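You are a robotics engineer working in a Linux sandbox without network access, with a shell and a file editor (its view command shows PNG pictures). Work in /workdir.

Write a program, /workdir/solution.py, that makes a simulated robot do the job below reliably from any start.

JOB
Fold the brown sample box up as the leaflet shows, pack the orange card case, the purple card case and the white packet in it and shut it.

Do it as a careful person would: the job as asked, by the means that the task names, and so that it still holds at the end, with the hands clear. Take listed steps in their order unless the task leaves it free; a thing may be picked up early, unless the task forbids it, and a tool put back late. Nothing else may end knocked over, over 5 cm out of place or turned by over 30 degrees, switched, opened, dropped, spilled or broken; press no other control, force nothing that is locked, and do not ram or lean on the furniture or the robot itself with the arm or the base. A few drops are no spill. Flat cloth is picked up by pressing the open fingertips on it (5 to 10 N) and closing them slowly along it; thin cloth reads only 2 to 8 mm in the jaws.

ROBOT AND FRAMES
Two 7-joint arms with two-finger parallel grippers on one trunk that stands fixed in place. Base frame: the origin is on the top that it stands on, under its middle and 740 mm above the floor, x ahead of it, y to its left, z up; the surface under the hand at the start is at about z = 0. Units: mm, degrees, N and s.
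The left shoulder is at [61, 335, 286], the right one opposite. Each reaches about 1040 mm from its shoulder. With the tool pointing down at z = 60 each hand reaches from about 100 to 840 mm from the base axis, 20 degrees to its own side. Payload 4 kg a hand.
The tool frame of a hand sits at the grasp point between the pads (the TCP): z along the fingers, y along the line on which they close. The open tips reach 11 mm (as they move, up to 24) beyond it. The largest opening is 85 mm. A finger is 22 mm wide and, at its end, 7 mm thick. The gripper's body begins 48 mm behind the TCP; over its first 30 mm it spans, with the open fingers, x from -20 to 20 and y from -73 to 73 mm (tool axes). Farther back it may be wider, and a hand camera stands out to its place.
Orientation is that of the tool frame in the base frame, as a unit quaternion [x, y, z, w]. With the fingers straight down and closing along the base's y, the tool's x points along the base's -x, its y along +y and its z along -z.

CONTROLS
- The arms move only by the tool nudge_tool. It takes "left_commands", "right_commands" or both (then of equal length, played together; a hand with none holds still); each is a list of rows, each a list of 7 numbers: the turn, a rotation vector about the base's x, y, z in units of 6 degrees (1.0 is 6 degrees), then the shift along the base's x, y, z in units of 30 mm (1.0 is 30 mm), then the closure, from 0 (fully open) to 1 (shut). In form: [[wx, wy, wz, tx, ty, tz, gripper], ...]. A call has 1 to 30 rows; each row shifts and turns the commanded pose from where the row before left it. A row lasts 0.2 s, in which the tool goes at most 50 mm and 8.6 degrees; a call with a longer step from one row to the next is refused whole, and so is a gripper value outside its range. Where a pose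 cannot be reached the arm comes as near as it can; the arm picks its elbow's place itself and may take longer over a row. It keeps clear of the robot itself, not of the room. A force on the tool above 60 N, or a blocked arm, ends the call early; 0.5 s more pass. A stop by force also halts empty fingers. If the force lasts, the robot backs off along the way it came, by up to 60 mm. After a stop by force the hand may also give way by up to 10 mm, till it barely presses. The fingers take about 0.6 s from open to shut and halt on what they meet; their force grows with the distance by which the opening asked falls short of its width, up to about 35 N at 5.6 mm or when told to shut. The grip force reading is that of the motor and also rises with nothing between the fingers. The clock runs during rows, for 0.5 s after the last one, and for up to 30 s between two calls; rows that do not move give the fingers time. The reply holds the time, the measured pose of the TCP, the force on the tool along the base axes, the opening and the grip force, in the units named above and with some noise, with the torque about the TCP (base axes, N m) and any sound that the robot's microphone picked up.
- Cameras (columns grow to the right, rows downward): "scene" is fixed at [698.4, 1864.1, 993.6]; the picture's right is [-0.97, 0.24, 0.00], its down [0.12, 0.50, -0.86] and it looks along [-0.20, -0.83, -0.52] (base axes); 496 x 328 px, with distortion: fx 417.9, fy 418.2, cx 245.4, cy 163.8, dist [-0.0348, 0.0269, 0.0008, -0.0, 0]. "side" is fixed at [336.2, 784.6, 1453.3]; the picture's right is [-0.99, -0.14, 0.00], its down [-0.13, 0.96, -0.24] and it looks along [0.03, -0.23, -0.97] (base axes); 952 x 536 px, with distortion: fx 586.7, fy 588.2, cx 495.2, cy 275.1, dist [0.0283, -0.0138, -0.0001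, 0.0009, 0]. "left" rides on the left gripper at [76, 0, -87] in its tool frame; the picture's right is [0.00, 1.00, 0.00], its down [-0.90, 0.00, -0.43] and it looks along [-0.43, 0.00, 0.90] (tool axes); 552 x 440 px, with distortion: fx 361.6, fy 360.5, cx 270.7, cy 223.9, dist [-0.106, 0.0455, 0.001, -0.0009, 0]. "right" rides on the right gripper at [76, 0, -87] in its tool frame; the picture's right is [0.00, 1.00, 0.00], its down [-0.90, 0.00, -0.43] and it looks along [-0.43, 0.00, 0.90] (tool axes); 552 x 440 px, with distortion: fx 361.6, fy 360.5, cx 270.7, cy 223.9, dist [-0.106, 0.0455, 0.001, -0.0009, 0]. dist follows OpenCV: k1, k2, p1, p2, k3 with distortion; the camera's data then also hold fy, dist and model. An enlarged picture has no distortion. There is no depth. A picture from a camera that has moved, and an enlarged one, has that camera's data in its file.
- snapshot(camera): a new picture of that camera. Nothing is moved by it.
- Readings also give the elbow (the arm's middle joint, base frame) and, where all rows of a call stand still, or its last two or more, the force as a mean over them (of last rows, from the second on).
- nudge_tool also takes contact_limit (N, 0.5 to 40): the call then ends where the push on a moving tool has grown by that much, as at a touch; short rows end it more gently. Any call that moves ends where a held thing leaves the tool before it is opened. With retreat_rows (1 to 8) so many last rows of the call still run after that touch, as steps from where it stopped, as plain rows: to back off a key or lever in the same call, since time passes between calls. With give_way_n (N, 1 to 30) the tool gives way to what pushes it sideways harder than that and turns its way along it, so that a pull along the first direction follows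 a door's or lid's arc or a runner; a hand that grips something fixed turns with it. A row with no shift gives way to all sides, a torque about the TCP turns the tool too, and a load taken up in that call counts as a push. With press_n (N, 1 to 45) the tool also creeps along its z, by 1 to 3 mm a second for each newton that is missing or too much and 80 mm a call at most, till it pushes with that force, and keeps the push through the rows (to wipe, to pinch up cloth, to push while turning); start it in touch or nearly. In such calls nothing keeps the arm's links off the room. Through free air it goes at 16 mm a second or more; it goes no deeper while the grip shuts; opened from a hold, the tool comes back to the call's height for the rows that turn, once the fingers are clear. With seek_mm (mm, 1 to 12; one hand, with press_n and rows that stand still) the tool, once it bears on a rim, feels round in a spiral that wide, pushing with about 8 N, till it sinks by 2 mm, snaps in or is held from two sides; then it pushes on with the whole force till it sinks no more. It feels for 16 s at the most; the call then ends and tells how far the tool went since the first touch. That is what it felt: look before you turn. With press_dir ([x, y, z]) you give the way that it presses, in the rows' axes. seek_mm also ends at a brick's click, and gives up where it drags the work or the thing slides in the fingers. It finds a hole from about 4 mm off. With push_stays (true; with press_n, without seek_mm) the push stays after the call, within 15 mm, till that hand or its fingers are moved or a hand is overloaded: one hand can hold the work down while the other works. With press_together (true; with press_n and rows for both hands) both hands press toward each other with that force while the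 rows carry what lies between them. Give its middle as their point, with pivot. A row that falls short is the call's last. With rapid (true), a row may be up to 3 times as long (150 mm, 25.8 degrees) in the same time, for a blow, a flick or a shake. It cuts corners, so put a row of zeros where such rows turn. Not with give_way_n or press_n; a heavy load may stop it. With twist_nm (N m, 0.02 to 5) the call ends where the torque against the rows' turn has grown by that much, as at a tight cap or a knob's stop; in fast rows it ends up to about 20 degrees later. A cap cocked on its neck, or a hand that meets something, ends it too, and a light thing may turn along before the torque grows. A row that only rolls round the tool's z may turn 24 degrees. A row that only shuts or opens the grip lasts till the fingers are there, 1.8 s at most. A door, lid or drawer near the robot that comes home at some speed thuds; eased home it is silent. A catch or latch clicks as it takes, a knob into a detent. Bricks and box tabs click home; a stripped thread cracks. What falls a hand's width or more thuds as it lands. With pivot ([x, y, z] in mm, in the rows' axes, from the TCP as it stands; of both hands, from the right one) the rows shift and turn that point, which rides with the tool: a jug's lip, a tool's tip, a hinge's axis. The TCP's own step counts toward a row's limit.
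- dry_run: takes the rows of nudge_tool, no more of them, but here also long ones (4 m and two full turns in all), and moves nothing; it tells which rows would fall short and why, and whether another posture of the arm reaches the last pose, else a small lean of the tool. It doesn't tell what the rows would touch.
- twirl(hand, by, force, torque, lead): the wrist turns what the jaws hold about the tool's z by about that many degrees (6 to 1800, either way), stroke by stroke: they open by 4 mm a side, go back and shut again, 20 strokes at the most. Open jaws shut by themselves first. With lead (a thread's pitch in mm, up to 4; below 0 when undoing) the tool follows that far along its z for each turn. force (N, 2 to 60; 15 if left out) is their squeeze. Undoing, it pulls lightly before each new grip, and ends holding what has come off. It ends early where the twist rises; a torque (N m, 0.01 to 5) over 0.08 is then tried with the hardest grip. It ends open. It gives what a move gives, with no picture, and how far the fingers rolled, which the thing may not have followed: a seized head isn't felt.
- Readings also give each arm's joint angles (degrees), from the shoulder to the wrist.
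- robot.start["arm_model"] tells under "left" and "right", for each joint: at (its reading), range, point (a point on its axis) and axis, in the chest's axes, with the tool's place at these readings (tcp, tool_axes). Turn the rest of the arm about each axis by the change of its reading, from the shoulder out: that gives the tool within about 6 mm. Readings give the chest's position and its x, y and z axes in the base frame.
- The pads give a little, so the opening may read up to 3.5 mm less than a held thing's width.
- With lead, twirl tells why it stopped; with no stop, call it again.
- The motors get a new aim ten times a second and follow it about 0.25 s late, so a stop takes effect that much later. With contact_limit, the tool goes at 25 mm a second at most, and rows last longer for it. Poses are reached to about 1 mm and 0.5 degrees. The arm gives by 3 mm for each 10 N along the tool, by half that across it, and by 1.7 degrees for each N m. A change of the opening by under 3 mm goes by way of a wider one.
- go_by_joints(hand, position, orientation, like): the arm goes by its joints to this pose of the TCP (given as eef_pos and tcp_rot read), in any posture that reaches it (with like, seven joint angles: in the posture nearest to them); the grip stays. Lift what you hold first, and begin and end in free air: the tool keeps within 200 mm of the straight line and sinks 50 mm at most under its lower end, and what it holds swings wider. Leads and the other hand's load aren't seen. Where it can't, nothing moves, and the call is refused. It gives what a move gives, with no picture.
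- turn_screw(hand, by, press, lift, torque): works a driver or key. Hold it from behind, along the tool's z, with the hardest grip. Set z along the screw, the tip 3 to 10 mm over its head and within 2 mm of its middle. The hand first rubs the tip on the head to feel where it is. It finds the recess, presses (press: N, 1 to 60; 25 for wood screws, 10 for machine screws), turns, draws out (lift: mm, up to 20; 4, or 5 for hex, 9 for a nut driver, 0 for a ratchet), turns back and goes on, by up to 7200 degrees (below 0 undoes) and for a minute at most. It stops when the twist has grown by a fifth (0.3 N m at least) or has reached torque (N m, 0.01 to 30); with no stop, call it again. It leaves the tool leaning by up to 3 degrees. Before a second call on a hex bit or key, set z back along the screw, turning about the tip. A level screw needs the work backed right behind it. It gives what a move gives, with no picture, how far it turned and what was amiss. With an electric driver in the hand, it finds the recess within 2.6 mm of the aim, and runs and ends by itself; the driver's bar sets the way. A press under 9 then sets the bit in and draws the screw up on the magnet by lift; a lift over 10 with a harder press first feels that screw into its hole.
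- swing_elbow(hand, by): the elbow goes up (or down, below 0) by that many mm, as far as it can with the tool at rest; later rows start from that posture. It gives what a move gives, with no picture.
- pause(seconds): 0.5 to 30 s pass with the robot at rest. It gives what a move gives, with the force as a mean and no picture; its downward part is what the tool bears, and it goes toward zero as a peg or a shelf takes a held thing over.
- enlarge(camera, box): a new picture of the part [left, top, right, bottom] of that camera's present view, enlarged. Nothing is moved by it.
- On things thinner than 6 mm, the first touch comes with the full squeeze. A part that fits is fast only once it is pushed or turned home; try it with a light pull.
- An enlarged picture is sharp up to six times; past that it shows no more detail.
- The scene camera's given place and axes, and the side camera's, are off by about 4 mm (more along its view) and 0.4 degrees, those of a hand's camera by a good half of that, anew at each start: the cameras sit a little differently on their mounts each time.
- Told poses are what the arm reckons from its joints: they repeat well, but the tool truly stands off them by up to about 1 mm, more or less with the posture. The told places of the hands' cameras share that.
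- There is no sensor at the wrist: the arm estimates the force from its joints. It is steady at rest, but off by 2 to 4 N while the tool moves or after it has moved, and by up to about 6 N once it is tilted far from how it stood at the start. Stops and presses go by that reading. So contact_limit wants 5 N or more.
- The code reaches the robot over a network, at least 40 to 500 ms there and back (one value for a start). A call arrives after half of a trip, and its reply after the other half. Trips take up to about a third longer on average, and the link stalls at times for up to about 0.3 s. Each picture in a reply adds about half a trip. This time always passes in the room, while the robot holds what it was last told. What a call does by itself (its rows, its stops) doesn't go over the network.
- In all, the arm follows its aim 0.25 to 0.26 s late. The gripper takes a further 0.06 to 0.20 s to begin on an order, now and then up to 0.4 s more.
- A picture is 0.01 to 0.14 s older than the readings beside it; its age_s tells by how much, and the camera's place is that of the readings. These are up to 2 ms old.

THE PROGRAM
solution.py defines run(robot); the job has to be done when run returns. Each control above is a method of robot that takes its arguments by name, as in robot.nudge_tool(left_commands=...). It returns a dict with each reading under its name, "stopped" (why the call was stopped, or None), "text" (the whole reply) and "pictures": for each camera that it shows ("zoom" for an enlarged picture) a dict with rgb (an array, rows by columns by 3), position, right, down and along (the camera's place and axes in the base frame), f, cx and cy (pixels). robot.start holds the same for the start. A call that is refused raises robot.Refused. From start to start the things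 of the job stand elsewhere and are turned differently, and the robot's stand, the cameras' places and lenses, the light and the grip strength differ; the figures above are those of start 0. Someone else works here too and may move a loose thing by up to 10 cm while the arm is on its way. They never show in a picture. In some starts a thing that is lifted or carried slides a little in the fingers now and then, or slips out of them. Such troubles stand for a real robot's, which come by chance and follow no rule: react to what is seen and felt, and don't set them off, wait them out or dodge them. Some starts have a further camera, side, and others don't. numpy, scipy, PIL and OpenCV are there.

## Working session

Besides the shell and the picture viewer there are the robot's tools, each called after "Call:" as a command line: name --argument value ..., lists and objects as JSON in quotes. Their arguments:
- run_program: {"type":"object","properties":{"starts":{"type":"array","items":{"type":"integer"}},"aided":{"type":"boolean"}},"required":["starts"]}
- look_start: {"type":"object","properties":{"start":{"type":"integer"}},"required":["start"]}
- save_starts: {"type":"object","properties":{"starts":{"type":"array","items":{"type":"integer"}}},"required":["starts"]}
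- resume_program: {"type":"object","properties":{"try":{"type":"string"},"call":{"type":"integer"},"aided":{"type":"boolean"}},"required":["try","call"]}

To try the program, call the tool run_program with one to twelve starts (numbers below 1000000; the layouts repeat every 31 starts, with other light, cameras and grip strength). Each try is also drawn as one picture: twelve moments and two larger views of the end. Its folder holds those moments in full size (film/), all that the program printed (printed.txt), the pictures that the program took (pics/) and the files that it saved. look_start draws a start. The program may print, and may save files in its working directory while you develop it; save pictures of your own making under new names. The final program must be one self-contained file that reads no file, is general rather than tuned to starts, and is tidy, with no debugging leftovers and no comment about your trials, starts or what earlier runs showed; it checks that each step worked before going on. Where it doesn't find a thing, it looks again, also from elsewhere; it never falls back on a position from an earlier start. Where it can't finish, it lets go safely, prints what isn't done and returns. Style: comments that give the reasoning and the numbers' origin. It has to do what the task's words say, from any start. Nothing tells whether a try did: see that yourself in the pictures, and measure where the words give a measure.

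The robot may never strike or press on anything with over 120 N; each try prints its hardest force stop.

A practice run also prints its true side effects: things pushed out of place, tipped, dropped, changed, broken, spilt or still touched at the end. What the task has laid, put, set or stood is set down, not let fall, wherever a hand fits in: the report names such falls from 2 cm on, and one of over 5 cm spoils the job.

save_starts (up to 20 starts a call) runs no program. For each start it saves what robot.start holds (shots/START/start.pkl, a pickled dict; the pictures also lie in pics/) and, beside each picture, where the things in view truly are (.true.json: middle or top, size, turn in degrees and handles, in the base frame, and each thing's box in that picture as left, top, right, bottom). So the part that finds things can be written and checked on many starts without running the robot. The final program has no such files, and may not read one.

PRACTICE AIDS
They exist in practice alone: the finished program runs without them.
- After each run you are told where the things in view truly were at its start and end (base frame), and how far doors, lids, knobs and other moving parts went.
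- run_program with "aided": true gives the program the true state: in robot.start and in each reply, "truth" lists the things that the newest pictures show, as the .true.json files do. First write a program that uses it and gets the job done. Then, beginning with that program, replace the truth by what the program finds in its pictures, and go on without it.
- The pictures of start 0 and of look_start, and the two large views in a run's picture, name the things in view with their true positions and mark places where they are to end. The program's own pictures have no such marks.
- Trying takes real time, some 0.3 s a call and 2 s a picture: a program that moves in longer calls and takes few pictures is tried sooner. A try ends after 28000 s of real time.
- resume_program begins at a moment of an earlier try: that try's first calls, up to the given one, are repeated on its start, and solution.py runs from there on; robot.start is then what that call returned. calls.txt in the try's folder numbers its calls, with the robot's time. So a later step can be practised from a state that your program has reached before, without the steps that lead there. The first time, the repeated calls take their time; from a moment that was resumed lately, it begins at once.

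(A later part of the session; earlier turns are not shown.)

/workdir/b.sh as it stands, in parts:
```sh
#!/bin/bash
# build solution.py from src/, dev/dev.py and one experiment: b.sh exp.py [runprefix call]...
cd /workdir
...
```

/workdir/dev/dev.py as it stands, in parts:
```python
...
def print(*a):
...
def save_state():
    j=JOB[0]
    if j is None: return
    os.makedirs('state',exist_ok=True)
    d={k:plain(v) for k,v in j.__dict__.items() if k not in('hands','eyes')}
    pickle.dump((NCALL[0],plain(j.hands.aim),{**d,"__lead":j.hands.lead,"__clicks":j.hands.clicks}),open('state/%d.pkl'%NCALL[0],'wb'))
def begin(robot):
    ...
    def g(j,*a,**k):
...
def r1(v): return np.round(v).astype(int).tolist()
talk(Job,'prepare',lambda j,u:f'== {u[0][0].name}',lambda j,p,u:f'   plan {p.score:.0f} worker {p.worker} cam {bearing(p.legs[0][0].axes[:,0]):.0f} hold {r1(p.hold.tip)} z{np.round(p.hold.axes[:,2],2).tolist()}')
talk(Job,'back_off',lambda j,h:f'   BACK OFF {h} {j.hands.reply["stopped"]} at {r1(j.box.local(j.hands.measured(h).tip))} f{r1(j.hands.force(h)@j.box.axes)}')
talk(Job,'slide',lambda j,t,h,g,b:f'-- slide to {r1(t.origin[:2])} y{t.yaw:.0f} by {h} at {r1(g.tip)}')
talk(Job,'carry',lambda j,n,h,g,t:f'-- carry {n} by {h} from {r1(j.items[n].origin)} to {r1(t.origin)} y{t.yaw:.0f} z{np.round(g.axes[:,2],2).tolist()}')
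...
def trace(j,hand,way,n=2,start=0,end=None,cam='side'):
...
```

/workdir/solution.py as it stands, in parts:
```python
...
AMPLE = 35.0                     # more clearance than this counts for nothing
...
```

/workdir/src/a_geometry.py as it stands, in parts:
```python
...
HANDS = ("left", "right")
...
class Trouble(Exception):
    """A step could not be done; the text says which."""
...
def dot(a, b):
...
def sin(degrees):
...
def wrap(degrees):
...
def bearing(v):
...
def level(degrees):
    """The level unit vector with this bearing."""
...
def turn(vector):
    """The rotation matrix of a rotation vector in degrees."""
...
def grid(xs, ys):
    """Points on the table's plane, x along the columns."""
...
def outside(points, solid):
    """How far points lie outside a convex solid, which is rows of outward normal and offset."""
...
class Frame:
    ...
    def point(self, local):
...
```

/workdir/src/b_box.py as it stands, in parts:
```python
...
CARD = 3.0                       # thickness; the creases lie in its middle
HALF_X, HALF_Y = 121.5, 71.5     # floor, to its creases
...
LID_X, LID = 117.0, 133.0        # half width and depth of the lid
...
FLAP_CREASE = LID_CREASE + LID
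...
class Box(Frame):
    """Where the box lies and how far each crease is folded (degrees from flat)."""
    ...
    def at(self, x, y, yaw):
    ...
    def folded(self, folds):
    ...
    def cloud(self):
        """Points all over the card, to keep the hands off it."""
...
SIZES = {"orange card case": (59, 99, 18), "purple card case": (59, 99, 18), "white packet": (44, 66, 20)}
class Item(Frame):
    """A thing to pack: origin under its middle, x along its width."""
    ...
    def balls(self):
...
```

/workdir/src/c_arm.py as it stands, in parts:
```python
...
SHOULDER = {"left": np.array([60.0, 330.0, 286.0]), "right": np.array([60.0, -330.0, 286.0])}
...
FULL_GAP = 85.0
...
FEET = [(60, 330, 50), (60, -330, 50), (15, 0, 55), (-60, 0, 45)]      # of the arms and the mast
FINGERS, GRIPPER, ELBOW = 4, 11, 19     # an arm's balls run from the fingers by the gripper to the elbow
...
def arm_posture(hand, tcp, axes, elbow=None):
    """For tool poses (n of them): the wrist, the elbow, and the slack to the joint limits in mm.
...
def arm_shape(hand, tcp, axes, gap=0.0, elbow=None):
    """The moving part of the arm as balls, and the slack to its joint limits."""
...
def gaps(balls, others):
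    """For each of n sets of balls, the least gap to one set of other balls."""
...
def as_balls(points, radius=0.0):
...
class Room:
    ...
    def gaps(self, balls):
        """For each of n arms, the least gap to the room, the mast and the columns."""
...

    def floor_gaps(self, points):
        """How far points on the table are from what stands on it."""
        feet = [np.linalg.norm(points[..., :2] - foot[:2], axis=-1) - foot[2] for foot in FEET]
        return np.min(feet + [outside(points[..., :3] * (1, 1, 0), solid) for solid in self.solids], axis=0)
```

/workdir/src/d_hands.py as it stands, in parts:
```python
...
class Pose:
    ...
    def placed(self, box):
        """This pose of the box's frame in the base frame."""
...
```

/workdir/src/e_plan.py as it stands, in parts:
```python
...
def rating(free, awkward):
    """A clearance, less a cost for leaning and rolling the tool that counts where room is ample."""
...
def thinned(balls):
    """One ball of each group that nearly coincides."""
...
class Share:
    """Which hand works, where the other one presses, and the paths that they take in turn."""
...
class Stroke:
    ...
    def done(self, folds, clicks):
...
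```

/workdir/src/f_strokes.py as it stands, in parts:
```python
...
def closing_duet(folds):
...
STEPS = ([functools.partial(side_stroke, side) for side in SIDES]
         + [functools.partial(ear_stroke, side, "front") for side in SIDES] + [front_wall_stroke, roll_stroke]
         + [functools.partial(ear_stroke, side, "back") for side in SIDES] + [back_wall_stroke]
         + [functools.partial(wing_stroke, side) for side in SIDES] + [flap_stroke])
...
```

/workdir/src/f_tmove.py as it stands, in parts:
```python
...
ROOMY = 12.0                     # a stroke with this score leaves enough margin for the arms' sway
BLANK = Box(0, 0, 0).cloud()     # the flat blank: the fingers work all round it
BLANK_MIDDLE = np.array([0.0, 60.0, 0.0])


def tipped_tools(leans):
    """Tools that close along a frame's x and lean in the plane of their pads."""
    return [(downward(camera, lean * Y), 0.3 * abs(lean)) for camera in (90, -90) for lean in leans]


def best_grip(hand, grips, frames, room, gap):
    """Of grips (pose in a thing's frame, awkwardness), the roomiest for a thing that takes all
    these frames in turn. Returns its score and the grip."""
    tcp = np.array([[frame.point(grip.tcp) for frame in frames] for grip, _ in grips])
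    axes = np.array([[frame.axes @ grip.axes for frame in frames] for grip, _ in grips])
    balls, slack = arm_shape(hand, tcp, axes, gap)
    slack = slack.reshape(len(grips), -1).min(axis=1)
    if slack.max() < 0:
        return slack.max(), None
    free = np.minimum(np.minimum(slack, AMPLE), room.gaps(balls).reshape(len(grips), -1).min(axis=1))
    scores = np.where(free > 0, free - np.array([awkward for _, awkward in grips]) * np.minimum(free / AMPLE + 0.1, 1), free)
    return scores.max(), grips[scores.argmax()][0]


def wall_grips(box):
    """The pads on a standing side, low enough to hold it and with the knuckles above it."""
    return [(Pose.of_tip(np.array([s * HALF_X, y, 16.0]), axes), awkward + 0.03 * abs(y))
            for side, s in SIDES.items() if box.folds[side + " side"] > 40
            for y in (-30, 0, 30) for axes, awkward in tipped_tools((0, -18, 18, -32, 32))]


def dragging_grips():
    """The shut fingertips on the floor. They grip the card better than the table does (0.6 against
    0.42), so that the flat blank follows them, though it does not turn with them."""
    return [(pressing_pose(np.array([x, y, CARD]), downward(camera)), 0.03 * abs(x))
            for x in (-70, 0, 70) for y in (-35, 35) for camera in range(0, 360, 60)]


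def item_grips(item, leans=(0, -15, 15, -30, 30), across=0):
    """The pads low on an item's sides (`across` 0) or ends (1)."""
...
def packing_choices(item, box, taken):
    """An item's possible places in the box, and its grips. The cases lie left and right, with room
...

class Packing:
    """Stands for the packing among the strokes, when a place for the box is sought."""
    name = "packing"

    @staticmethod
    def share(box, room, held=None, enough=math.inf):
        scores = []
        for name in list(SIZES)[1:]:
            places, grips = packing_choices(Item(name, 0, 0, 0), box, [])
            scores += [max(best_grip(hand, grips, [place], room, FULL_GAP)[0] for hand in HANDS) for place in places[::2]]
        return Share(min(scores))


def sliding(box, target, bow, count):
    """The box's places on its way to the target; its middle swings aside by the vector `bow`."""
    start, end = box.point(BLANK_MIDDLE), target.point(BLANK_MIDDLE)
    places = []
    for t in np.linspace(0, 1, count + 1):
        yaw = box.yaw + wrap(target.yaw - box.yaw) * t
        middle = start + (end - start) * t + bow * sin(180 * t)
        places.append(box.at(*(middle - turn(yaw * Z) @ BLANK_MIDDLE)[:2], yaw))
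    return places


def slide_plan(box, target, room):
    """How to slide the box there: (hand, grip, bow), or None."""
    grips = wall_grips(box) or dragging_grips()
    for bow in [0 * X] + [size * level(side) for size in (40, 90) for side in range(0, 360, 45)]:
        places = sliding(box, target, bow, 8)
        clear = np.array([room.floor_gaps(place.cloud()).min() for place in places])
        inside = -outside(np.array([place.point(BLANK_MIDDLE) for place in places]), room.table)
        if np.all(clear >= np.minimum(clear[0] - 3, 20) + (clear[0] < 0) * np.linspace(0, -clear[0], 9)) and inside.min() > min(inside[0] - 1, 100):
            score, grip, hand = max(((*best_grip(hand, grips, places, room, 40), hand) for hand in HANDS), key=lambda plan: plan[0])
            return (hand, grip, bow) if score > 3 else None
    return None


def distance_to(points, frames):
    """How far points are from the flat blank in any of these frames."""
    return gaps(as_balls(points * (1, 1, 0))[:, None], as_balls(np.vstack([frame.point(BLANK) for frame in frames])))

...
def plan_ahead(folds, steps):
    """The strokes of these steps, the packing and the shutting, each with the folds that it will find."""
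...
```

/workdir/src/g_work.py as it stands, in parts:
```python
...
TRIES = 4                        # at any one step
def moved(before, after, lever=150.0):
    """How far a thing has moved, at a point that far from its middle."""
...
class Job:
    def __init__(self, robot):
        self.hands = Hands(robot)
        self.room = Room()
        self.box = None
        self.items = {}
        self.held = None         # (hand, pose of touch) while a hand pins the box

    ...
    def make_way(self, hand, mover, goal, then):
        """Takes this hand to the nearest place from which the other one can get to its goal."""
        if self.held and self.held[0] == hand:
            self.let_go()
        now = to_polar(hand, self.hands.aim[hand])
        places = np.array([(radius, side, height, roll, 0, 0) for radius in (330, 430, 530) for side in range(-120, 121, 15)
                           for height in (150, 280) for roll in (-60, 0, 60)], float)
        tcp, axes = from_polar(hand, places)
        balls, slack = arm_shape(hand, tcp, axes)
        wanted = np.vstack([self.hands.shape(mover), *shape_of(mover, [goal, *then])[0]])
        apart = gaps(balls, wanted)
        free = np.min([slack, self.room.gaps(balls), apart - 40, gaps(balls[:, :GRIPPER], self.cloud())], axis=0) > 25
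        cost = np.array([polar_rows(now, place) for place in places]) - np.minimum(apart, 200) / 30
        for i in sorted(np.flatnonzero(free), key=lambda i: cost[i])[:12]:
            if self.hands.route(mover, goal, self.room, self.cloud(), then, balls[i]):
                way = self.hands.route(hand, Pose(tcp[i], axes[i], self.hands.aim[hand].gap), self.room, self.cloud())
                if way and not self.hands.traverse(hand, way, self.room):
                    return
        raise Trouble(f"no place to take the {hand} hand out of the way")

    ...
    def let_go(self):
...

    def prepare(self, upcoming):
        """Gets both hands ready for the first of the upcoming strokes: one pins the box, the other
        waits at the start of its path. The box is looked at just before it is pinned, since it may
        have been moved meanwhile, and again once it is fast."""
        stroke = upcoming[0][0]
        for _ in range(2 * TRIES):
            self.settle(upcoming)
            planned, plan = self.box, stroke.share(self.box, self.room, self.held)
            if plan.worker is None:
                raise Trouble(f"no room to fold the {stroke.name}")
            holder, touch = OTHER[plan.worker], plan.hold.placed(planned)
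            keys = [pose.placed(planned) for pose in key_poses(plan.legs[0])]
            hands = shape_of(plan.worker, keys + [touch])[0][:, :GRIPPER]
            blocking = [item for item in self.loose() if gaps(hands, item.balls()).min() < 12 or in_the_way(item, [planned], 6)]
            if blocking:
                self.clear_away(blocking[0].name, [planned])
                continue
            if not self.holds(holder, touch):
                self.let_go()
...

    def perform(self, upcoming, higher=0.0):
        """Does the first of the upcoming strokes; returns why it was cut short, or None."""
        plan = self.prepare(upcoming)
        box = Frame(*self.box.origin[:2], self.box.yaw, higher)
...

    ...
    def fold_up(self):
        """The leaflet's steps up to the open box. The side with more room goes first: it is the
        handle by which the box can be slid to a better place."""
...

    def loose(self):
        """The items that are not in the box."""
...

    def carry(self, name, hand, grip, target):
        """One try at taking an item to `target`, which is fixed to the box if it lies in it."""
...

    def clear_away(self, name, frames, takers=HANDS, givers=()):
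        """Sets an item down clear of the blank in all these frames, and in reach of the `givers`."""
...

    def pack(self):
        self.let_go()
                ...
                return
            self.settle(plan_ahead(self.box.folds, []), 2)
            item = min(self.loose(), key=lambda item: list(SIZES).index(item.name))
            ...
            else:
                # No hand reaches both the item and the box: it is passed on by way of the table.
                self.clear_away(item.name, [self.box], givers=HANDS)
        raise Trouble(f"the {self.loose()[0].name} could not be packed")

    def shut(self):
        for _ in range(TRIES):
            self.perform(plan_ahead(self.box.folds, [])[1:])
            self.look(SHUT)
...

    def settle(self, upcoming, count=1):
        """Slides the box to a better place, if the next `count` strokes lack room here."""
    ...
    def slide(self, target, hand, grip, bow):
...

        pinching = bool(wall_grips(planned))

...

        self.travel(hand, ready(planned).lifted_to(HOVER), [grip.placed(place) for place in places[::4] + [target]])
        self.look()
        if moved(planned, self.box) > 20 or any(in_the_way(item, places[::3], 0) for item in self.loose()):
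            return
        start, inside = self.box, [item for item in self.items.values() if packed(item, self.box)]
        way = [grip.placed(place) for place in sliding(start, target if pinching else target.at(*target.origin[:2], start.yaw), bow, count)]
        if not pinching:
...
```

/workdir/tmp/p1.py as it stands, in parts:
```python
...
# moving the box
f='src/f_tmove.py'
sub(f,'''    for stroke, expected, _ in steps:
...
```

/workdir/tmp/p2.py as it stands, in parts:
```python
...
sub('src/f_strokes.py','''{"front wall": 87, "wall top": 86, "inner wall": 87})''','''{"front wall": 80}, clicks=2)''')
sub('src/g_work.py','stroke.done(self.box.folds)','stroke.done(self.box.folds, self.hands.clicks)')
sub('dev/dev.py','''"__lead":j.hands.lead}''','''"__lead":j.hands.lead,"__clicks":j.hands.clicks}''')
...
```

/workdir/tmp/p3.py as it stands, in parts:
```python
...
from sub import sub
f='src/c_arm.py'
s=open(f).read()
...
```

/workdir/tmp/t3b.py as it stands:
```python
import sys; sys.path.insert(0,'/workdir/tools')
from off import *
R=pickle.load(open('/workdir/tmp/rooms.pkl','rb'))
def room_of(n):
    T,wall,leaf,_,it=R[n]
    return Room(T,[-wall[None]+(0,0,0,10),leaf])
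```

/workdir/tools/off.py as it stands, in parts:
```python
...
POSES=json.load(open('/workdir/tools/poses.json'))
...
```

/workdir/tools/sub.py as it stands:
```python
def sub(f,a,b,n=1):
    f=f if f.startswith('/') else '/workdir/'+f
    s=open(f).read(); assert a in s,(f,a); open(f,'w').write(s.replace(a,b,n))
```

```bash
cd /workdir && cat > tmp/p4.py <<'E'
import sys; sys.path.insert(0,'/workdir/tools')
from sub import sub
f='src/f_tmove.py'
s=open(f).read()
a=s.index('class Packing:')
s=s[:a]+'''class Packing:
    """Stands for the packing and the shutting among the strokes, since the packed box is not slid."""
    name = "packing"

    def __init__(self, folds):
        self.closing = closing_duet(folds)

    def share(self, box, room, held=None, least=0.0, enough=math.inf):
        scores = [self.closing.share(box, room, None, least, enough).score]
        for name in list(SIZES)[1:] if scores[0] else []:
            places, grips = packing_choices(Item(name, 0, 0, 0), box, [])
            scores += [max(best_grip(hand, grips, [place], room, FULL_GAP)[0] for hand in HANDS) for place in places[::2]]
        return Share(min(scores))


def sliding(box, target, bow, count):
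    """The box's places on its way to the target, turning by the difference of their yaws;
    its middle swings aside by the vector `bow`."""
    start, end = box.point(BLANK_MIDDLE), target.point(BLANK_MIDDLE)
    places = []
    for t in np.linspace(0, 1, count + 1):
        yaw = box.yaw + wrap(target.yaw - box.yaw) * t
        middle = start + (end - start) * t + bow * sin(180 * t)
        places.append(box.at(*(middle - BLANK_MIDDLE[1] * level(yaw + 90))[:2], yaw))
    return places


class Slide:
    """A hand, its grip on the box, and the way by which it takes the box to a target. `hand` is None
    where there is no way clear of the room and of the `fixed` items."""

    def __init__(self, box, target, room, fixed=()):
        self.target, self.hand = target, None
        grips = wall_grips(box) or dragging_grips()
        if max(best_grip(hand, grips, [box, target], room, 40)[0] for hand in HANDS) < ROOMY / 2:
            return
        for self.bow in [0 * X] + [size * level(side) for size in (40, 90) for side in range(0, 360, 45)]:
            self.places = sliding(box, target, self.bow, 10)
            clouds = np.array([place.cloud() for place in self.places])
            clear = room.floor_gaps(clouds).min(axis=1)
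            inside = -outside(np.array([place.point(BLANK_MIDDLE) for place in self.places]), room.table)
            if (np.all(clear >= np.minimum(np.linspace(clear[0], clear[-1], 11) - 3, 20)) and inside.min() > min(inside[0] - 1, 100)
                    and not any(in_the_way(item, self.places, 10) for item in fixed)):
                score, self.grip, hand = max(((*best_grip(hand, grips, self.places, room, 40), hand) for hand in HANDS), key=lambda plan: plan[0])
                self.hand = hand if score > ROOMY / 2 else None
                return


def distance_to(points, boxes):
    """How far points are from under the card, with the box in any of these places."""
    return gaps(as_balls(points * (1, 1, 0))[:, None], thinned(as_balls(np.vstack([box.cloud() for box in boxes]) * (1, 1, 0))))


def in_the_way(item, boxes, margin):
    return distance_to(item.balls()[:, :3], boxes).min() < margin + 10


FOOTING = np.array([(s * x, y, 0) for s in (-1, 1) for x, y in ((HALF_X, -HALF_Y), (LID_X, FLAP_CREASE))])


def well_placed(box, room, margin=0.0):
    """Whether the floor and the lid lie on the table and the card is clear of all that stands there."""
    return outside(box.point(FOOTING), room.table).max() < -margin and room.floor_gaps(box.cloud()).min() > 25 + margin


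def first_move(box, room):
    """Which side to raise first, and the nearest place for it. That side then is the handle by which
    the box can be slid and turned; until then it can only be dragged."""
    strokes = [step(box.folds) for step in STEPS[:2]]
    shifts = grid(*[np.arange(-240, 241, 20)] * 2).reshape(-1, 3)
    for shift in shifts[np.argsort(dot(shifts, shifts))]:
        place = box.at(*(box.origin + shift)[:2], box.yaw)
        scores = [stroke.share(place, room, least=(2 if shift.any() else 0.6) * ROOMY).score for stroke in strokes]
        if max(scores):
            slide = Slide(box, place, room) if shift.any() else None
            if not slide or slide.hand:
                return int(np.argmax(scores)), slide
    raise Trouble("no room to begin with a side")


class Itinerary:
    """Finds the places to which the box is slid so that each step has room."""

    def __init__(self, room, steps):
        self.room, self.agenda = room, []
        folds = Box(0, 0, 0).folds
        for step in steps:
            self.agenda.append((step(folds), folds))
            folds = {**folds, **self.agenda[-1][0].leaves}
        self.agenda.append((Packing(folds), folds))
        spots = np.random.default_rng(1).uniform((100, -560, -180), (680, 560, 180), (60000, 3))
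        footings = (spots * (1, 1, 0))[:, None] + np.vstack([FOOTING, BLANK_MIDDLE]) @ turn(np.outer(spots[:, 2], Z)).transpose(0, 2, 1)
        self.spots = spots[(outside(footings, room.table).max(axis=1) < 0) & (room.floor_gaps(footings).min(axis=1) > 25)][:6000]
        self.suits = functools.cache(self.suits)

    def suits(self, step, spot):
        stroke, folds = self.agenda[step]
        place = Box(*self.spots[spot], folds)
        return well_placed(place, self.room) and stroke.share(place, self.room, least=ROOMY, enough=ROOMY).score > ROOMY

    def next_slide(self, box, first, fixed=()):
        """The slide to the nearest place where the most steps from `first` on can be done in a row,
        and their number. If no such place is in reach, a slide toward one."""
        def costs(frame):
            return np.linalg.norm(self.spots[:, :2] - frame.origin[:2], axis=1) / 60 + np.abs(wrap(self.spots[:, 2] - frame.yaw)) / 20

        best, count, beyond, failures = None, 0, None, 0
        for spot in np.argsort(costs(box)):
            if first + count == len(self.agenda) or failures > 60:
                break
            # The furthest step is asked first: it is the one that other places failed at.
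            if all(self.suits(step, spot) for step in range(first + count, first - 1, -1)):
                slide = Slide(box, box.at(*self.spots[spot]), self.room, fixed)
                beyond = beyond or slide.target
                failures += not slide.hand
                while slide.hand and first + count < len(self.agenda) and self.suits(first + count, spot):
                    best, count = slide, count + 1
        if beyond and not best:
            nearer = np.flatnonzero(costs(beyond) < 0.7 * costs(beyond)[costs(box).argmin()])
            halfway = (box.at(*self.spots[spot]) for spot in nearer[np.argsort(np.maximum(costs(box), costs(beyond))[nearer])])
            slides = (Slide(box, place, self.room, fixed) for place in halfway if well_placed(place, self.room))
            best = next((slide for slide in itertools.islice(slides, 100) if slide.hand), None)
        return best, count

    def slides(self, box, first, fixed=()):
        """The slides from here to the end of the job, as far as they can be foreseen."""
        slides = []
        while first < len(self.agenda) and len(slides) < 8:
            slide, count = self.next_slide(box, first, fixed)
            if slide is None:
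                break
            slides.append(slide)
            first += count
            box = slide.target.folded(self.agenda[min(first, len(self.agenda) - 1)][1])
        return slides


def parking_place(item, hand, room, boxes, later, others, givers=()):
    """A free spot to which this hand can take an item: clear of the box in all the places `boxes`, if
    possible also in the `later` ones, and in reach of the `givers`. Returns a score, the item there and the grip."""
    spots = grid(np.arange(-100, 900, 35), np.arange(-900, 901, 35)).reshape(-1, 3)
    reach = np.array([np.linalg.norm((spots - SHOULDER[one])[:, :2], axis=1) for one in (hand, *givers)])
    spots = spots[(outside(spots, room.table) < -75) & (room.floor_gaps(spots) > 90) & (reach.min(0) > 250) & (reach.max(0) < 720)]
    if not len(spots) or best_grip(hand, item_grips(item), [item], room, FULL_GAP)[0] <= 0:
        return -1, None, None
    free = distance_to(spots, boxes) - 110
    for other in others:
        free = np.minimum(free, np.linalg.norm(spots - other.origin, axis=1) - 125)
    costs = np.linalg.norm(spots - item.origin, axis=1) + (600 * (distance_to(spots, later) < 110) if later else 0)
    for i in sorted(np.flatnonzero(free > 0), key=lambda i: costs[i])[:80]:
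        swing = bearing(spots[i] - SHOULDER[hand]) - bearing(item.origin - SHOULDER[hand])
        for twist in (0, -45, 45):
            parked = Item(item.name, *spots[i, :2], item.yaw + swing + twist)
            if best_grip(hand, item_grips(parked), [parked], room, FULL_GAP)[0] > 2 * ROOMY:
                score, grip = best_grip(hand, item_grips(item), [item, parked], room, FULL_GAP)
                if score > 0:
                    return 100 + min(score, ROOMY) - costs[i] / 30, parked, grip
    return -1, None, None
'''
s=s.replace("BLANK = Box(0, 0, 0).cloud()     # the flat blank: the fingers work all round it\n","")
a=s.index("    tcp = np.array([[frame.point(grip.tcp)"); b=s.index("def wall_grips")
s=s[:a]+'''    tcp, axes, awkward = (np.array(values) for values in zip(*[(grip.tcp, grip.axes, awkward) for grip, awkward in grips]))
    tcp = np.stack([frame.point(tcp) for frame in frames], axis=1)
    axes = np.stack([frame.axes @ axes for frame in frames], axis=1)
    free = np.minimum(arm_posture(hand, tcp.reshape(-1, 3), axes.reshape(-1, 3, 3))[2].reshape(len(grips), -1).min(axis=1), AMPLE)
    kept = free > 0
    if not kept.any():
        return free.max(), None
    free[kept] = np.minimum(free[kept], room.gaps(arm_shape(hand, tcp[kept], axes[kept], gap)[0]).reshape(kept.sum(), -1).min(axis=1))
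    scores = rating(free, awkward)
    return scores.max(), grips[scores.argmax()][0]


'''+s[b:]
s=s.replace('def tipped_tools(','@functools.cache\ndef tipped_tools(').replace('def dragging_grips(','@functools.cache\ndef dragging_grips(')
open(f,'w').write(s)
E
python3 tmp/p4.py; cd tmp; cat > t5.py <<'E'
from t3b import *
for n in map(int,sys.argv[1:]):
    t0=time.time()
    room=room_of(n); B=Box(*POSES[str(n)]); items=[Item(k,*c,y) for k,(c,y) in R[n][4].items()]
    try: first,sl=first_move(B,room)
    except Trouble as e: print(n,e); continue
    out=f'{n} side {first}'+(f' drag {(sl.target.origin-B.origin)[:2]} {sl.hand[0]}' if sl else '')+' (%.0fs)'%(time.time()-t0)
    if sl: B=sl.target
    I=Itinerary(room,[STEPS[first],STEPS[1-first]]+STEPS[2:]); k=1; out+=f' [{len(I.spots)}]'; hops=0
    while k<len(I.agenda) and hops<12:
        st,f=I.agenda[k]; B=B.folded(f); s=st.share(B,room).score
        if s>=.6*ROOMY and well_placed(B,room,-10): out+=' %d'%s; k+=1; continue
        hops+=1; S=I.slides(B,k)
        if not S: out+=f' NO PLACE {s:.0f}'; k+=1; continue
        sl=S[0]; out+=f" |{sl.target.origin[:2].round().astype(int)} {sl.target.yaw:.0f}{sl.hand[0]}"
        for it in list(items):
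            if in_the_way(it,sl.places,10) or in_the_way(it,[sl.target],45):
                p=max((parking_place(it,h,room,sl.places,[p for s in S[1:] for p in s.places],[o for o in items if o is not it]) for h in HANDS),key=lambda p:p[0])
                out+=' P' if p[1] else ' NOPARK'
                if p[1]: items[items.index(it)]=p[1]
        B=sl.target
    for it in items:
        places,grips=packing_choices(it,B,[])
        out+=' [%d]'%max(best_grip(h,grips,[it,p],room,85)[0] for h in HANDS for p in places)
    print(out,'(%ds)'%(time.time()-t0),flush=True)
E
export OMP_NUM_THREADS=1; timeout 560 python3 t5.py 0 2 7 12 26 13 > t5a.txt 2>&1 & timeout 560 python3 t5.py 1 6 14 16 3 20 > t5b.txt 2>&1; wait; cat t5a.txt t5b.txt
```

```text
0 side 1 drag [ 40. -20.] r (0s) [6000] |[383 351] 14l P P P 12 30 30 12 |[417 276] 44l 12 31 13 25 |[593 280] 85l 31 12 17 |[505 288] 113l 13 [35] [28] [4] (21s)
2 side 0 drag [ 80. -60.] r (0s) [6000] |[363 359] -3l P P 26 19 20 12 |[369 268] 29l 26 15 |[260 415] -133l 31 14 27 31 20 |[323 366] 163l 13 [15] [30] [30] (22s)
7 side 0 drag [40. 20.] l (0s) [6000] |[ 344 -367] 150r 18 22 32 12 |[ 366 -223] 13l P P P 16 28 16 29 29 33 21 |[ 375 -241] 4l 17 [35] [22] [11] (19s)
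12 side 0 drag [40. 60.] r (0s) [6000] NO PLACE 0 NO PLACE 26 NO PLACE 0 NO PLACE 20 NO PLACE 22 NO PLACE 5 NO PLACE 0 NO PLACE 7 NO PLACE 0 NO PLACE 5 NO PLACE 0 NO PLACE 0 [30] [-14] [0] (43s)
26 side 0 (0s) [6000] |[420 -25] -177r P P P 26 34 28 25 30 33 31 20 34 29 12 24 [35] [22] [35] (5s)
13 side 0 (0s) [6000] |[362 -85] 43l P 29 27 34 30 26 26 31 25 12 27 20 |[363 -83] 86l 25 [35] [30] [11] (14s)
1 side 1 drag [ 60. -20.] r (0s) [6000] |[374 347] 25l P P 25 32 34 18 |[369 268] 29r 26 15 |[260 415] -133l 31 14 27 31 26 |[323 366] 163l 13 [30] [18] [30] (17s)
6 no room to begin with a side
14 side 0 (0s) [6000] |[ 372 -357] 160r 17 34 32 12 |[ 283 -108] -178l P P P 15 27 17 13 11 |[293  89] 180l 30 16 |[ 397 -267] 180r 20 [22] [20] [14] (24s)
16 side 0 (0s) [6000] NO PLACE 0 NO PLACE 28 NO PLACE 0 NO PLACE 11 NO PLACE 8 NO PLACE 0 NO PLACE 20 NO PLACE 0 NO PLACE 0 NO PLACE 0 NO PLACE 0 NO PLACE 0 [27] [1] [-13] (47s)
3 side 1 (0s) [6000] NO PLACE 28 NO PLACE 29 NO PLACE 0 NO PLACE 9 NO PLACE 16 NO PLACE 18 NO PLACE 0 NO PLACE 12 NO PLACE 0 NO PLACE 0 |[ 273 -126] -120l P P 21 12 [30] [30] [30] (25s)
20 side 1 drag [ 40. -40.] r (0s) [6000] |[383 351] 14l P P 12 31 33 12 |[417 276] 44l 12 31 13 25 |[379 394] 171l 20 19 30 |[366 368] 163l 12 [30] [30] [22] (17s)
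```

```bash
cd /workdir && cat > tmp/p5.py <<'E'
import sys; sys.path.insert(0,'/workdir/tools')
from sub import sub
f='src/f_tmove.py'
sub(f,'''            clear = room.floor_gaps(clouds).min(axis=1)
''','''            clear = room.floor_gaps(clouds, beneath).min(axis=1)
''')
sub(f,'''        for self.bow in''','''        # Flat card that lies under one of the robot's feet has to come out from there.
        beneath = room.floor_gaps(box.cloud()).min() < 10
        for self.bow in''')
sub(f,'''np.minimum(np.linspace(clear[0], clear[-1], 11) - 3, 20))''','''min(clear[0] - 5, 20))''')
sub('src/c_arm.py','''    def floor_gaps(self, points):
        """How far points on the table are from what stands on it."""
        feet = [np.linalg.norm(points[..., :2] - foot[:2], axis=-1) - foot[2] for foot in FEET]
''','''    def floor_gaps(self, points, beneath=False):
        """How far points on the table are from what stands on it. With `beneath`, low ones may lie under the feet."""
        feet = [np.hypot(points[..., 0] - x, points[..., 1] - y) - radius + 1000 * (beneath & (points[..., 2] < CARD)) for x, y, radius in FEET]
''')
sub(f,'''        if max(scores):
            slide = Slide(box, place, room) if shift.any() else None
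            if not slide or slide.hand:
                return int(np.argmax(scores)), slide
''','''        for i in np.argsort(scores)[::-1][:np.count_nonzero(scores)]:
            if max(best_grip(hand, wall_grips(place.folded(strokes[i].leaves)), [place], room, 40)[0] for hand in HANDS) > ROOMY:
                slide = Slide(box, place, room) if shift.any() else None
                if not slide or slide.hand:
                    return int(i), slide
''')
sub(f,"least=(2 if shift.any() else 0.6) * ROOMY","least=(1.3 if shift.any() else 0.6) * ROOMY")
E
python3 tmp/p5.py; cd tmp; cat > t11.py <<'E'
from t9 import *
n=6; room=room_of(n); B=Box(*POSES[str(n)]); K=[s(B.folds) for s in STEPS[:2]]
print(room.floor_gaps(B.cloud()).min())
for dx in range(200,-41,-20):
    print(dx,' '.join('%2d%s'%(max(k.share(B.at(*(B.origin[:2]+(dx,dy)),B.yaw),room).score for k in K),'*' if room.floor_gaps(B.at(*(B.origin[:2]+(dx,dy)),B.yaw).cloud(),True).min()>20 else ' ') for dy in range(100,-141,-20)))
E
export OMP_NUM_THREADS=1; (timeout 100 python3 t11.py; timeout 560 python3 t5.py 6 3 18 21 30 ) > t5a.txt 2>&1 & timeout 560 python3 t5.py 12 16 4 5 8 9 > t5b.txt 2>&1; wait; cat t5a.txt t5b.txt
```

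```text
20.99528058803766
200  0*  0*  0*  0   0   2   6  10  14  18  22  30  30 
180  0*  0*  0*  0   1   4   8  12  16  20  28  31  32 
160  0*  0*  0*  0*  2   6  10  14  18  22  28  30  33 
140  0*  0*  0*  0*  4   8  12  16  20  24  28  33  34 
120  0*  0*  0*  1*  5*  9  13  18  22  26  30  33  34 
100  0*  0*  0*  3*  7* 11  15  19  23  28  29  28  28 
80  0*  0*  0*  4*  8* 12* 16  21  23  23  21  19  18 
60  0*  0*  1*  5*  9* 14* 18  18  16  14  12  10   9 
40  0*  0*  2*  7* 11* 15* 13* 10   7   5   3   1   2 
20  0*  0*  3*  8* 11*  9*  5*  2   0   0   0   0   0 
0  0*  0*  4*  8*  6*  1*  0*  0*  0   0   0   0   0 
-20  0*  1*  5*  4*  0*  0*  0*  0*  0*  0   0   0   0 
-40  0*  2*  2*  0*  0*  0*  0*  0*  0*  0*  0   0   0 
6 no room to begin with a side
3 side 1 (0s) [6000] |[302  -4] 154r P 31 31 25 27 27 29 13 22 20 30 |[228   9] -127r P 33 19 [35] [33] [30] (15s)
18 side 0 (0s) [6000] |[ 421 -100] 93l P P 32 34 33 27 23 22 28 20 17 18 28 24 [35] [30] [30] (3s)
21 side 0 (0s) [6000] |[ 386 -141] 42r P P 30 19 34 30 15 16 34 27 28 30 28 |[ 396 -164] 67l 16 [24] [30] [29] (11s)
30 side 0 (0s) [6000] |[ 421 -100] 93l P P P 32 34 33 27 23 22 28 20 17 18 28 24 [30] [30] [17] (3s)
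12 side 0 drag [ 40. -40.] r (0s) [6000] |[362 -85] 43l P 29 27 34 30 26 26 31 25 12 27 20 |[ 355 -135] 73l P 15 [30] [30] [30] (15s)
16 side 0 (0s) [6000] |[362 -85] 43r P P 29 27 34 30 26 26 31 25 12 27 20 |[ 386 -121] 74l NOPARK 14 [29] [14] [-1] (15s)
4 side 0 (0s) [6000] |[ 386 -141] 42l P P 30 19 34 30 15 16 34 27 28 30 28 |[ 396 -164] 67l 16 [30] [30] [-19] (15s)
5 side 0 (0s) [6000] 9 32 22 28 24 29 |[ 417 -152] 82l P 31 24 14 17 29 29 [35] [30] [-15] (3s)
8 side 0 (0s) [6000] |[362 -85] 43l P P P 29 27 34 30 26 26 31 25 12 27 20 |[ 355 -135] 73l 15 [30] [30] [30] (13s)
9 side 0 (0s) [6000] |[362 -85] 43l P P 29 27 34 30 26 26 31 25 12 27 20 |[ 355 -135] 73l 15 [30] [-1] [30] (14s)
```

```bash
cd /workdir && cat > tmp/p6.py <<'E'
import sys; sys.path.insert(0,'/workdir/tools')
from sub import sub
f='src/f_tmove.py'
s=open(f).read()
a=s.index('def first_move'); b=s.index('class Itinerary')
s=s[:a]+'''def first_move(box, room, strokes, fixed=()):
    """Which of the sides' strokes to begin with, and the drag to the nearest place where it has room (None: here).
    That side is then the handle by which the box can be slid and turned."""
    shifts = grid(*[np.arange(-200, 201, 20)] * 2).reshape(-1, 3)
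    for wanted in (1.4 * ROOMY, ROOMY, ENOUGH):
        for shift in shifts[np.argsort(dot(shifts, shifts))]:
            place = box.at(*(box.origin + shift)[:2], box.yaw)
            scores = [stroke.share(place, room, least=wanted if shift.any() else ENOUGH).score for stroke in strokes]
            for i in np.argsort(scores)[::-1][:np.count_nonzero(scores)]:
                if max(best_grip(hand, wall_grips(place.folded(strokes[i].leaves)), [place], room, 40)[0] for hand in HANDS) > ROOMY:
                    slide = Slide(box, place, room, fixed) if shift.any() else None
                    if not slide or slide.hand:
                        return i, slide
    raise Trouble("no room to begin with a side")


'''+s[b:]
s=s.replace('''BLANK_MIDDLE =''','''ENOUGH = 7.0                     # with this score it is still done where the box lies
BLANK_MIDDLE =''',1).replace('< ROOMY / 2:','< ENOUGH:').replace('score > ROOMY / 2 else','score > ENOUGH else').replace('grid(np.arange(-100, 900, 35)','grid(np.arange(-380, 900, 35)')
open(f,'w').write(s)
f='src/g_work.py'
sub(f,'''        self.held = None         #''','''        self.itinerary, self.step = None, 0
        self.held = None         #''')
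sub(f,"apart - 40, gaps(balls[:, :GRIPPER], self.cloud())], axis=0) > 25","apart + 15, gaps(balls[:, :GRIPPER], self.cloud())], axis=0) > 25")
sub(f,"np.minimum(apart, 200) / 30","np.minimum(apart, 200) / 30 - np.minimum(apart, 65) / 4")
sub(f,'''    def prepare(self, upcoming):
        """Gets both hands ready for the first of the upcoming strokes: one''','''    def prepare(self, stroke):
        """Gets both hands ready for a stroke: one''')
sub(f,'''        stroke = upcoming[0][0]
        for _ in range(2 * TRIES):
            self.settle(upcoming)''','''        for _ in range(2 * TRIES):
            self.settle(stroke)''')
sub(f,'''    def perform(self, upcoming, higher=0.0):
        """Does the first of the upcoming strokes; returns why it was cut short, or None."""
        plan = self.prepare(upcoming)''','''    def perform(self, stroke, higher=0.0):
        """Does a stroke; returns why it was cut short, or None."""
        plan = self.prepare(stroke)''')
s=open(f).read()
a=s.index('        """The leaflet\'s steps up to the open box'); b=s.index('    def loose(')
s=s[:a]+'''        """The leaflet's steps up to the open box. The side with more room goes first."""
        side, _ = first_move(self.box, self.room, [step(self.box.folds) for step in STEPS[:2]])
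        steps = [STEPS[side], STEPS[1 - side], *STEPS[2:]]
        self.itinerary = Itinerary(self.room, steps)
        for self.step in range(self.step, len(steps)):
            # The card is 3 mm thick and the hand's height is known to 1 mm, so further tries vary it.
            for higher in (0.0, -1.0, 1.0, 0.0, 3.0):
                stroke = steps[self.step](self.box.folds)
                self.perform(stroke, higher)
                self.look(stroke.leaves)
                if stroke.done(self.box.folds, self.hands.clicks):
                    break
            else:
                raise Trouble(f"the {stroke.name} would not fold")
        self.step = len(steps)

'''+s[b:]
a=s.index('    def clear_away('); b=s.index('    def pack(')
s=s[:a]+'''    def clear_away(self, name, boxes, later=(), givers=()):
        """Sets an item down clear of the box in all these places. Returns whether it could."""
        for _ in range(2 * TRIES):
            others = [other for other in self.items.values() if other.name != name]
            plans = [(parking_place(self.items[name], hand, self.room, boxes, later, others, givers), hand) for hand in HANDS]
            (_, parked, grip), hand = max(plans, key=lambda plan: plan[0][0])
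            if parked is None:
                break
            self.carry(name, hand, grip, parked)
            if np.linalg.norm(self.items[name].origin - parked.origin) < 25:
                return True
        return False

'''+s[b:]
a=s.index('    def settle('); b=s.index('        pinching = ')
s=s[:a]+'''    def settle(self, stroke):
        """Slides the box to a better place, if the stroke lacks room here. Items make way for it,
        if possible for all its later moves too; where one cannot, the box goes elsewhere."""
        fixed = []
        for _ in range(2 * TRIES):
            if not wall_grips(self.box):
                slides = [slide for slide in first_move(self.box, self.room, [stroke], fixed)[1:] if slide]
            elif stroke.share(self.box, self.room, least=ENOUGH, enough=ENOUGH).score > ENOUGH and well_placed(self.box, self.room, -10):
                return
            else:
                slides = self.itinerary.slides(self.box, self.step, fixed)
            if not slides or moved(self.box, slides[0].target) < 3:
                return
            blocking = [item for item in self.loose() if slides[0].sweeps(item)]
            if blocking and not self.clear_away(blocking[0].name, slides[0].places, sum((slide.places for slide in slides[1:]), [])):
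                fixed.append(blocking[0])
            if not blocking:
                self.slide(slides[0])

    def slide(self, slide):
        planned, target, hand, grip = self.box, slide.target, slide.hand, slide.grip
        self.let_go()
'''+s[b:]
s=s.replace('''[grip.placed(place) for place in places[::4] + [target]])
        self.look()
        if moved(planned, self.box) > 20 or any(in_the_way(item, places[::3], 0) for item in self.loose()):
            return
''','''[grip.placed(place) for place in slide.places])
        self.look()
        if moved(planned, self.box) > 20 or any(in_the_way(item, slide.places, 0) for item in self.loose()):
            return
        count = math.ceil(max(np.linalg.norm(target.origin - planned.origin) / 14, abs(wrap(target.yaw - planned.yaw)) / 3))
''').replace('start.yaw), bow, count)]','start.yaw), slide.bow, count)]')
s=s.replace('self.settle(plan_ahead(self.box.folds, []), 2)','self.settle(self.itinerary.agenda[-1][0])')
s=s.replace('self.perform(plan_ahead(self.box.folds, [])[1:])','self.perform(closing_duet(self.box.folds))')
s=s.replace('''                self.clear_away(blocking[0].name, [planned])
                continue''','''                if not self.clear_away(blocking[0].name, [planned]):
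                    raise Trouble(f"the {blocking[0].name} could not be set aside")
                continue''')
s=s.replace('''            else:
                # No hand reaches both the item and the box: it is passed on by way of the table.
                self.clear_away(item.name, [self.box], givers=HANDS)''','''            # Where no hand reaches both the item and the box, it is passed on by way of the table.
            elif not self.clear_away(item.name, [self.box], givers=HANDS):
                break''')
open(f,'w').write(s)
f='src/f_tmove.py'
sub(f,"and not any(in_the_way(item, self.places, 10) for item in fixed)):","and not any(map(self.sweeps, fixed))):")
sub(f,'''                return


def distance_to''','''                return

    def sweeps(self, item):
        return in_the_way(item, self.places, 10) or in_the_way(item, [self.target], 40)


def distance_to''')
f='dev/dev.py'
sub(f,"lambda j,u:f'== {u[0][0].name}'","lambda j,u:f'== {u.name}'")
sub(f,"lambda j,t,h,g,b:f'-- slide to {r1(t.origin[:2])} y{t.yaw:.0f} by {h} at {r1(g.tip)}'","lambda j,s:f'-- slide to {r1(s.target.origin[:2])} y{s.target.yaw:.0f} by {s.hand} at {r1(s.grip.tip)}'")
sub(f,"not in('hands','eyes')}","not in('hands','eyes','itinerary')}")
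sub('tmp/t5.py',"first_move(B,room)","first_move(B,room,[s(B.folds) for s in STEPS[:2]])")
E
python3 tmp/p6.py; cat > dev/g7.py <<'E'
Job.look=quick_look
def main(robot):
    j=begin(robot); H=j.hands
    k=STEPS[5](j.box.folds); way=k.ways[0]; print(H.reply['left_joint angles'])
    trace(j,'left',way,2,4,50,cam='scene')
E
./b.sh dev/g7.py 065_start26 80; cd tmp; (OMP_NUM_THREADS=1 timeout 560 python3 t5.py 6 16 10 11 15 17 19 22 23 24 25 27 28 29 > t5a.txt 2>&1 &)
```

```text
(no output)
```

Call:
resume_program --try "065_start26" --call 80 --aided true

```text
start 26: the program ran to its end; ended at 285 s after 25 calls; force stops 0; side effects: samples inner is still touched; samples lid is still touched; picture: runs/067_start26/film.png
truly, at the start (base frame, mm): brown sample box middle [218.0, 77.0, 2.0], turned 172.0 degrees; orange card case middle [474.0, -4.0, 9.0], turned -36.0 degrees; brown sample box inside top [218.0, 75.0, 3.0], turned 172.0 degrees; purple card case middle [364.0, -264.0, 9.0], turned -152.0 degrees; white packet middle [483.0, -217.0, 10.0], turned -101.0 degrees; brown sample box left front ear middle [374.0, 152.0, 2.0], turned to -0.0 degrees (shut 90.0, open 0.0); brown sample box left side middle [361.0, 56.0, 2.0], turned to 0.0 degrees (shut 90.0, open 0.0); brown sample box left back ear middle [347.0, -36.0, 2.0], turned to 0.0 degrees (shut 90.0, open 0.0); brown sample box front wall middle [231.0, 170.0, 2.0], turned to -0.0 degrees (shut 90.0, open 0.0); brown sample box wall top middle [235.0, 196.0, 2.0], turned to -0.0 degrees (shut 90.0, open 0.0); brown sample box inner wall middle [239.0, 221.0, 2.0], turned to -0.0 degrees (shut 90.0, open 0.0); brown sample box left lid wing middle [324.0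, -127.0, 2.0], turned to 0.0 degrees (shut 90.0, open 0.0); brown sample box back wall middle [204.0, -16.0, 2.0], turned to -0.0 degrees (shut 90.0, open 0.0); brown sample box lid flap middle [179.0, -188.0, 2.0], turned to 0.0 degrees (shut 90.0, open 0.0); brown sample box lid middle [191.0, -104.0, 2.0], turned to -0.0 degrees (shut 90.0, open 0.0); brown sample box right front ear middle [89.0, 194.0, 2.0], turned to -0.0 degrees (shut 90.0, open 0.0)
truly, at the end (base frame, mm): brown sample box middle [365.0, -26.0, 2.0], turned 162.0 degrees; orange card case middle [705.0, -236.0, 9.0], turned -66.0 degrees; brown sample box inside top [365.0, -28.0, 3.0], turned 162.0 degrees; purple card case middle [356.0, -480.0, 9.0], turned 169.0 degrees; white packet middle [564.0, -445.0, 10.0], turned -129.0 degrees; brown sample box inner wall middle [384.0, 34.0, 27.0], turned to 101.6 degrees (shut 90.0, open 0.0); brown sample box wall top middle [386.0, 39.0, 48.0], turned to 71.6 degrees (shut 90.0, open 0.0); brown sample box lid middle [309.0, -201.0, 1.0], turned to 1.0 degrees (shut 90.0, open 0.0); brown sample box front wall middle [387.0, 42.0, 24.0], turned to 89.2 degrees (shut 90.0, open 0.0); brown sample box lid flap middle [284.0, -282.0, 2.0], turned to 0.1 degrees (shut 90.0, open 0.0); brown sample box right front ear middle [297.0, 67.0, 24.0], turned to 89.6 degrees (shut 90.0, open 0.0); brown sample box back wall middle [336.0, -116.0, 2.0], turned to -1.3 degrees (shut 90.0, open 0.0); brown sample box left front ear middle [474.0, 11.0, 24.0], turned to 89.6 degrees (shut 90.0, open 0.0); brown sample box right side middle [249.0, 11.0, 25.0], turned to 90.1 degrees (shut 90.0, open 0.0); brown sample box left lid wing middle [436.0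, -244.0, 2.0], turned to 0.2 degrees (shut 90.0, open 0.0); brown sample box left side middle [481.0, -63.0, 25.0], turned to 90.1 degrees (shut 90.0, open 0.0)
truly, parts that move: brown sample box left front ear turns from 90 (shut) to 0 (open) degrees: -0 at the start, -31.3 to 116.5 on the way, 89.6 at the end; brown sample box left side turns from 90 (shut) to 0 (open) degrees: 0 at the start, 0 to 148.5 on the way, 90.1 at the end; brown sample box left back ear turns from 90 (shut) to 0 (open) degrees: 0 at the start, -31.2 to 0.4 on the way, -26.4 at the end; brown sample box front wall turns from 90 (shut) to 0 (open) degrees: -0 at the start, -0 to 89.2 on the way, 89.2 at the end; brown sample box wall top turns from 90 (shut) to 0 (open) degrees: -0 at the start, -0 to 94 on the way, 71.6 at the end; brown sample box inner wall turns from 90 (shut) to 0 (open) degrees: -0 at the start, -0 to 101.6 on the way, 101.6 at the end; brown sample box left lid wing turns from 90 (shut) to 0 (open) degrees: 0 at the start, 0 to 0.2 on the way, 0.2 at the end; brown sample box back wall turns from 90 (shut) to 0 (open) degrees: -0 at the start, -1.3 to 0.2 on the way, -1.3 at the end
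```

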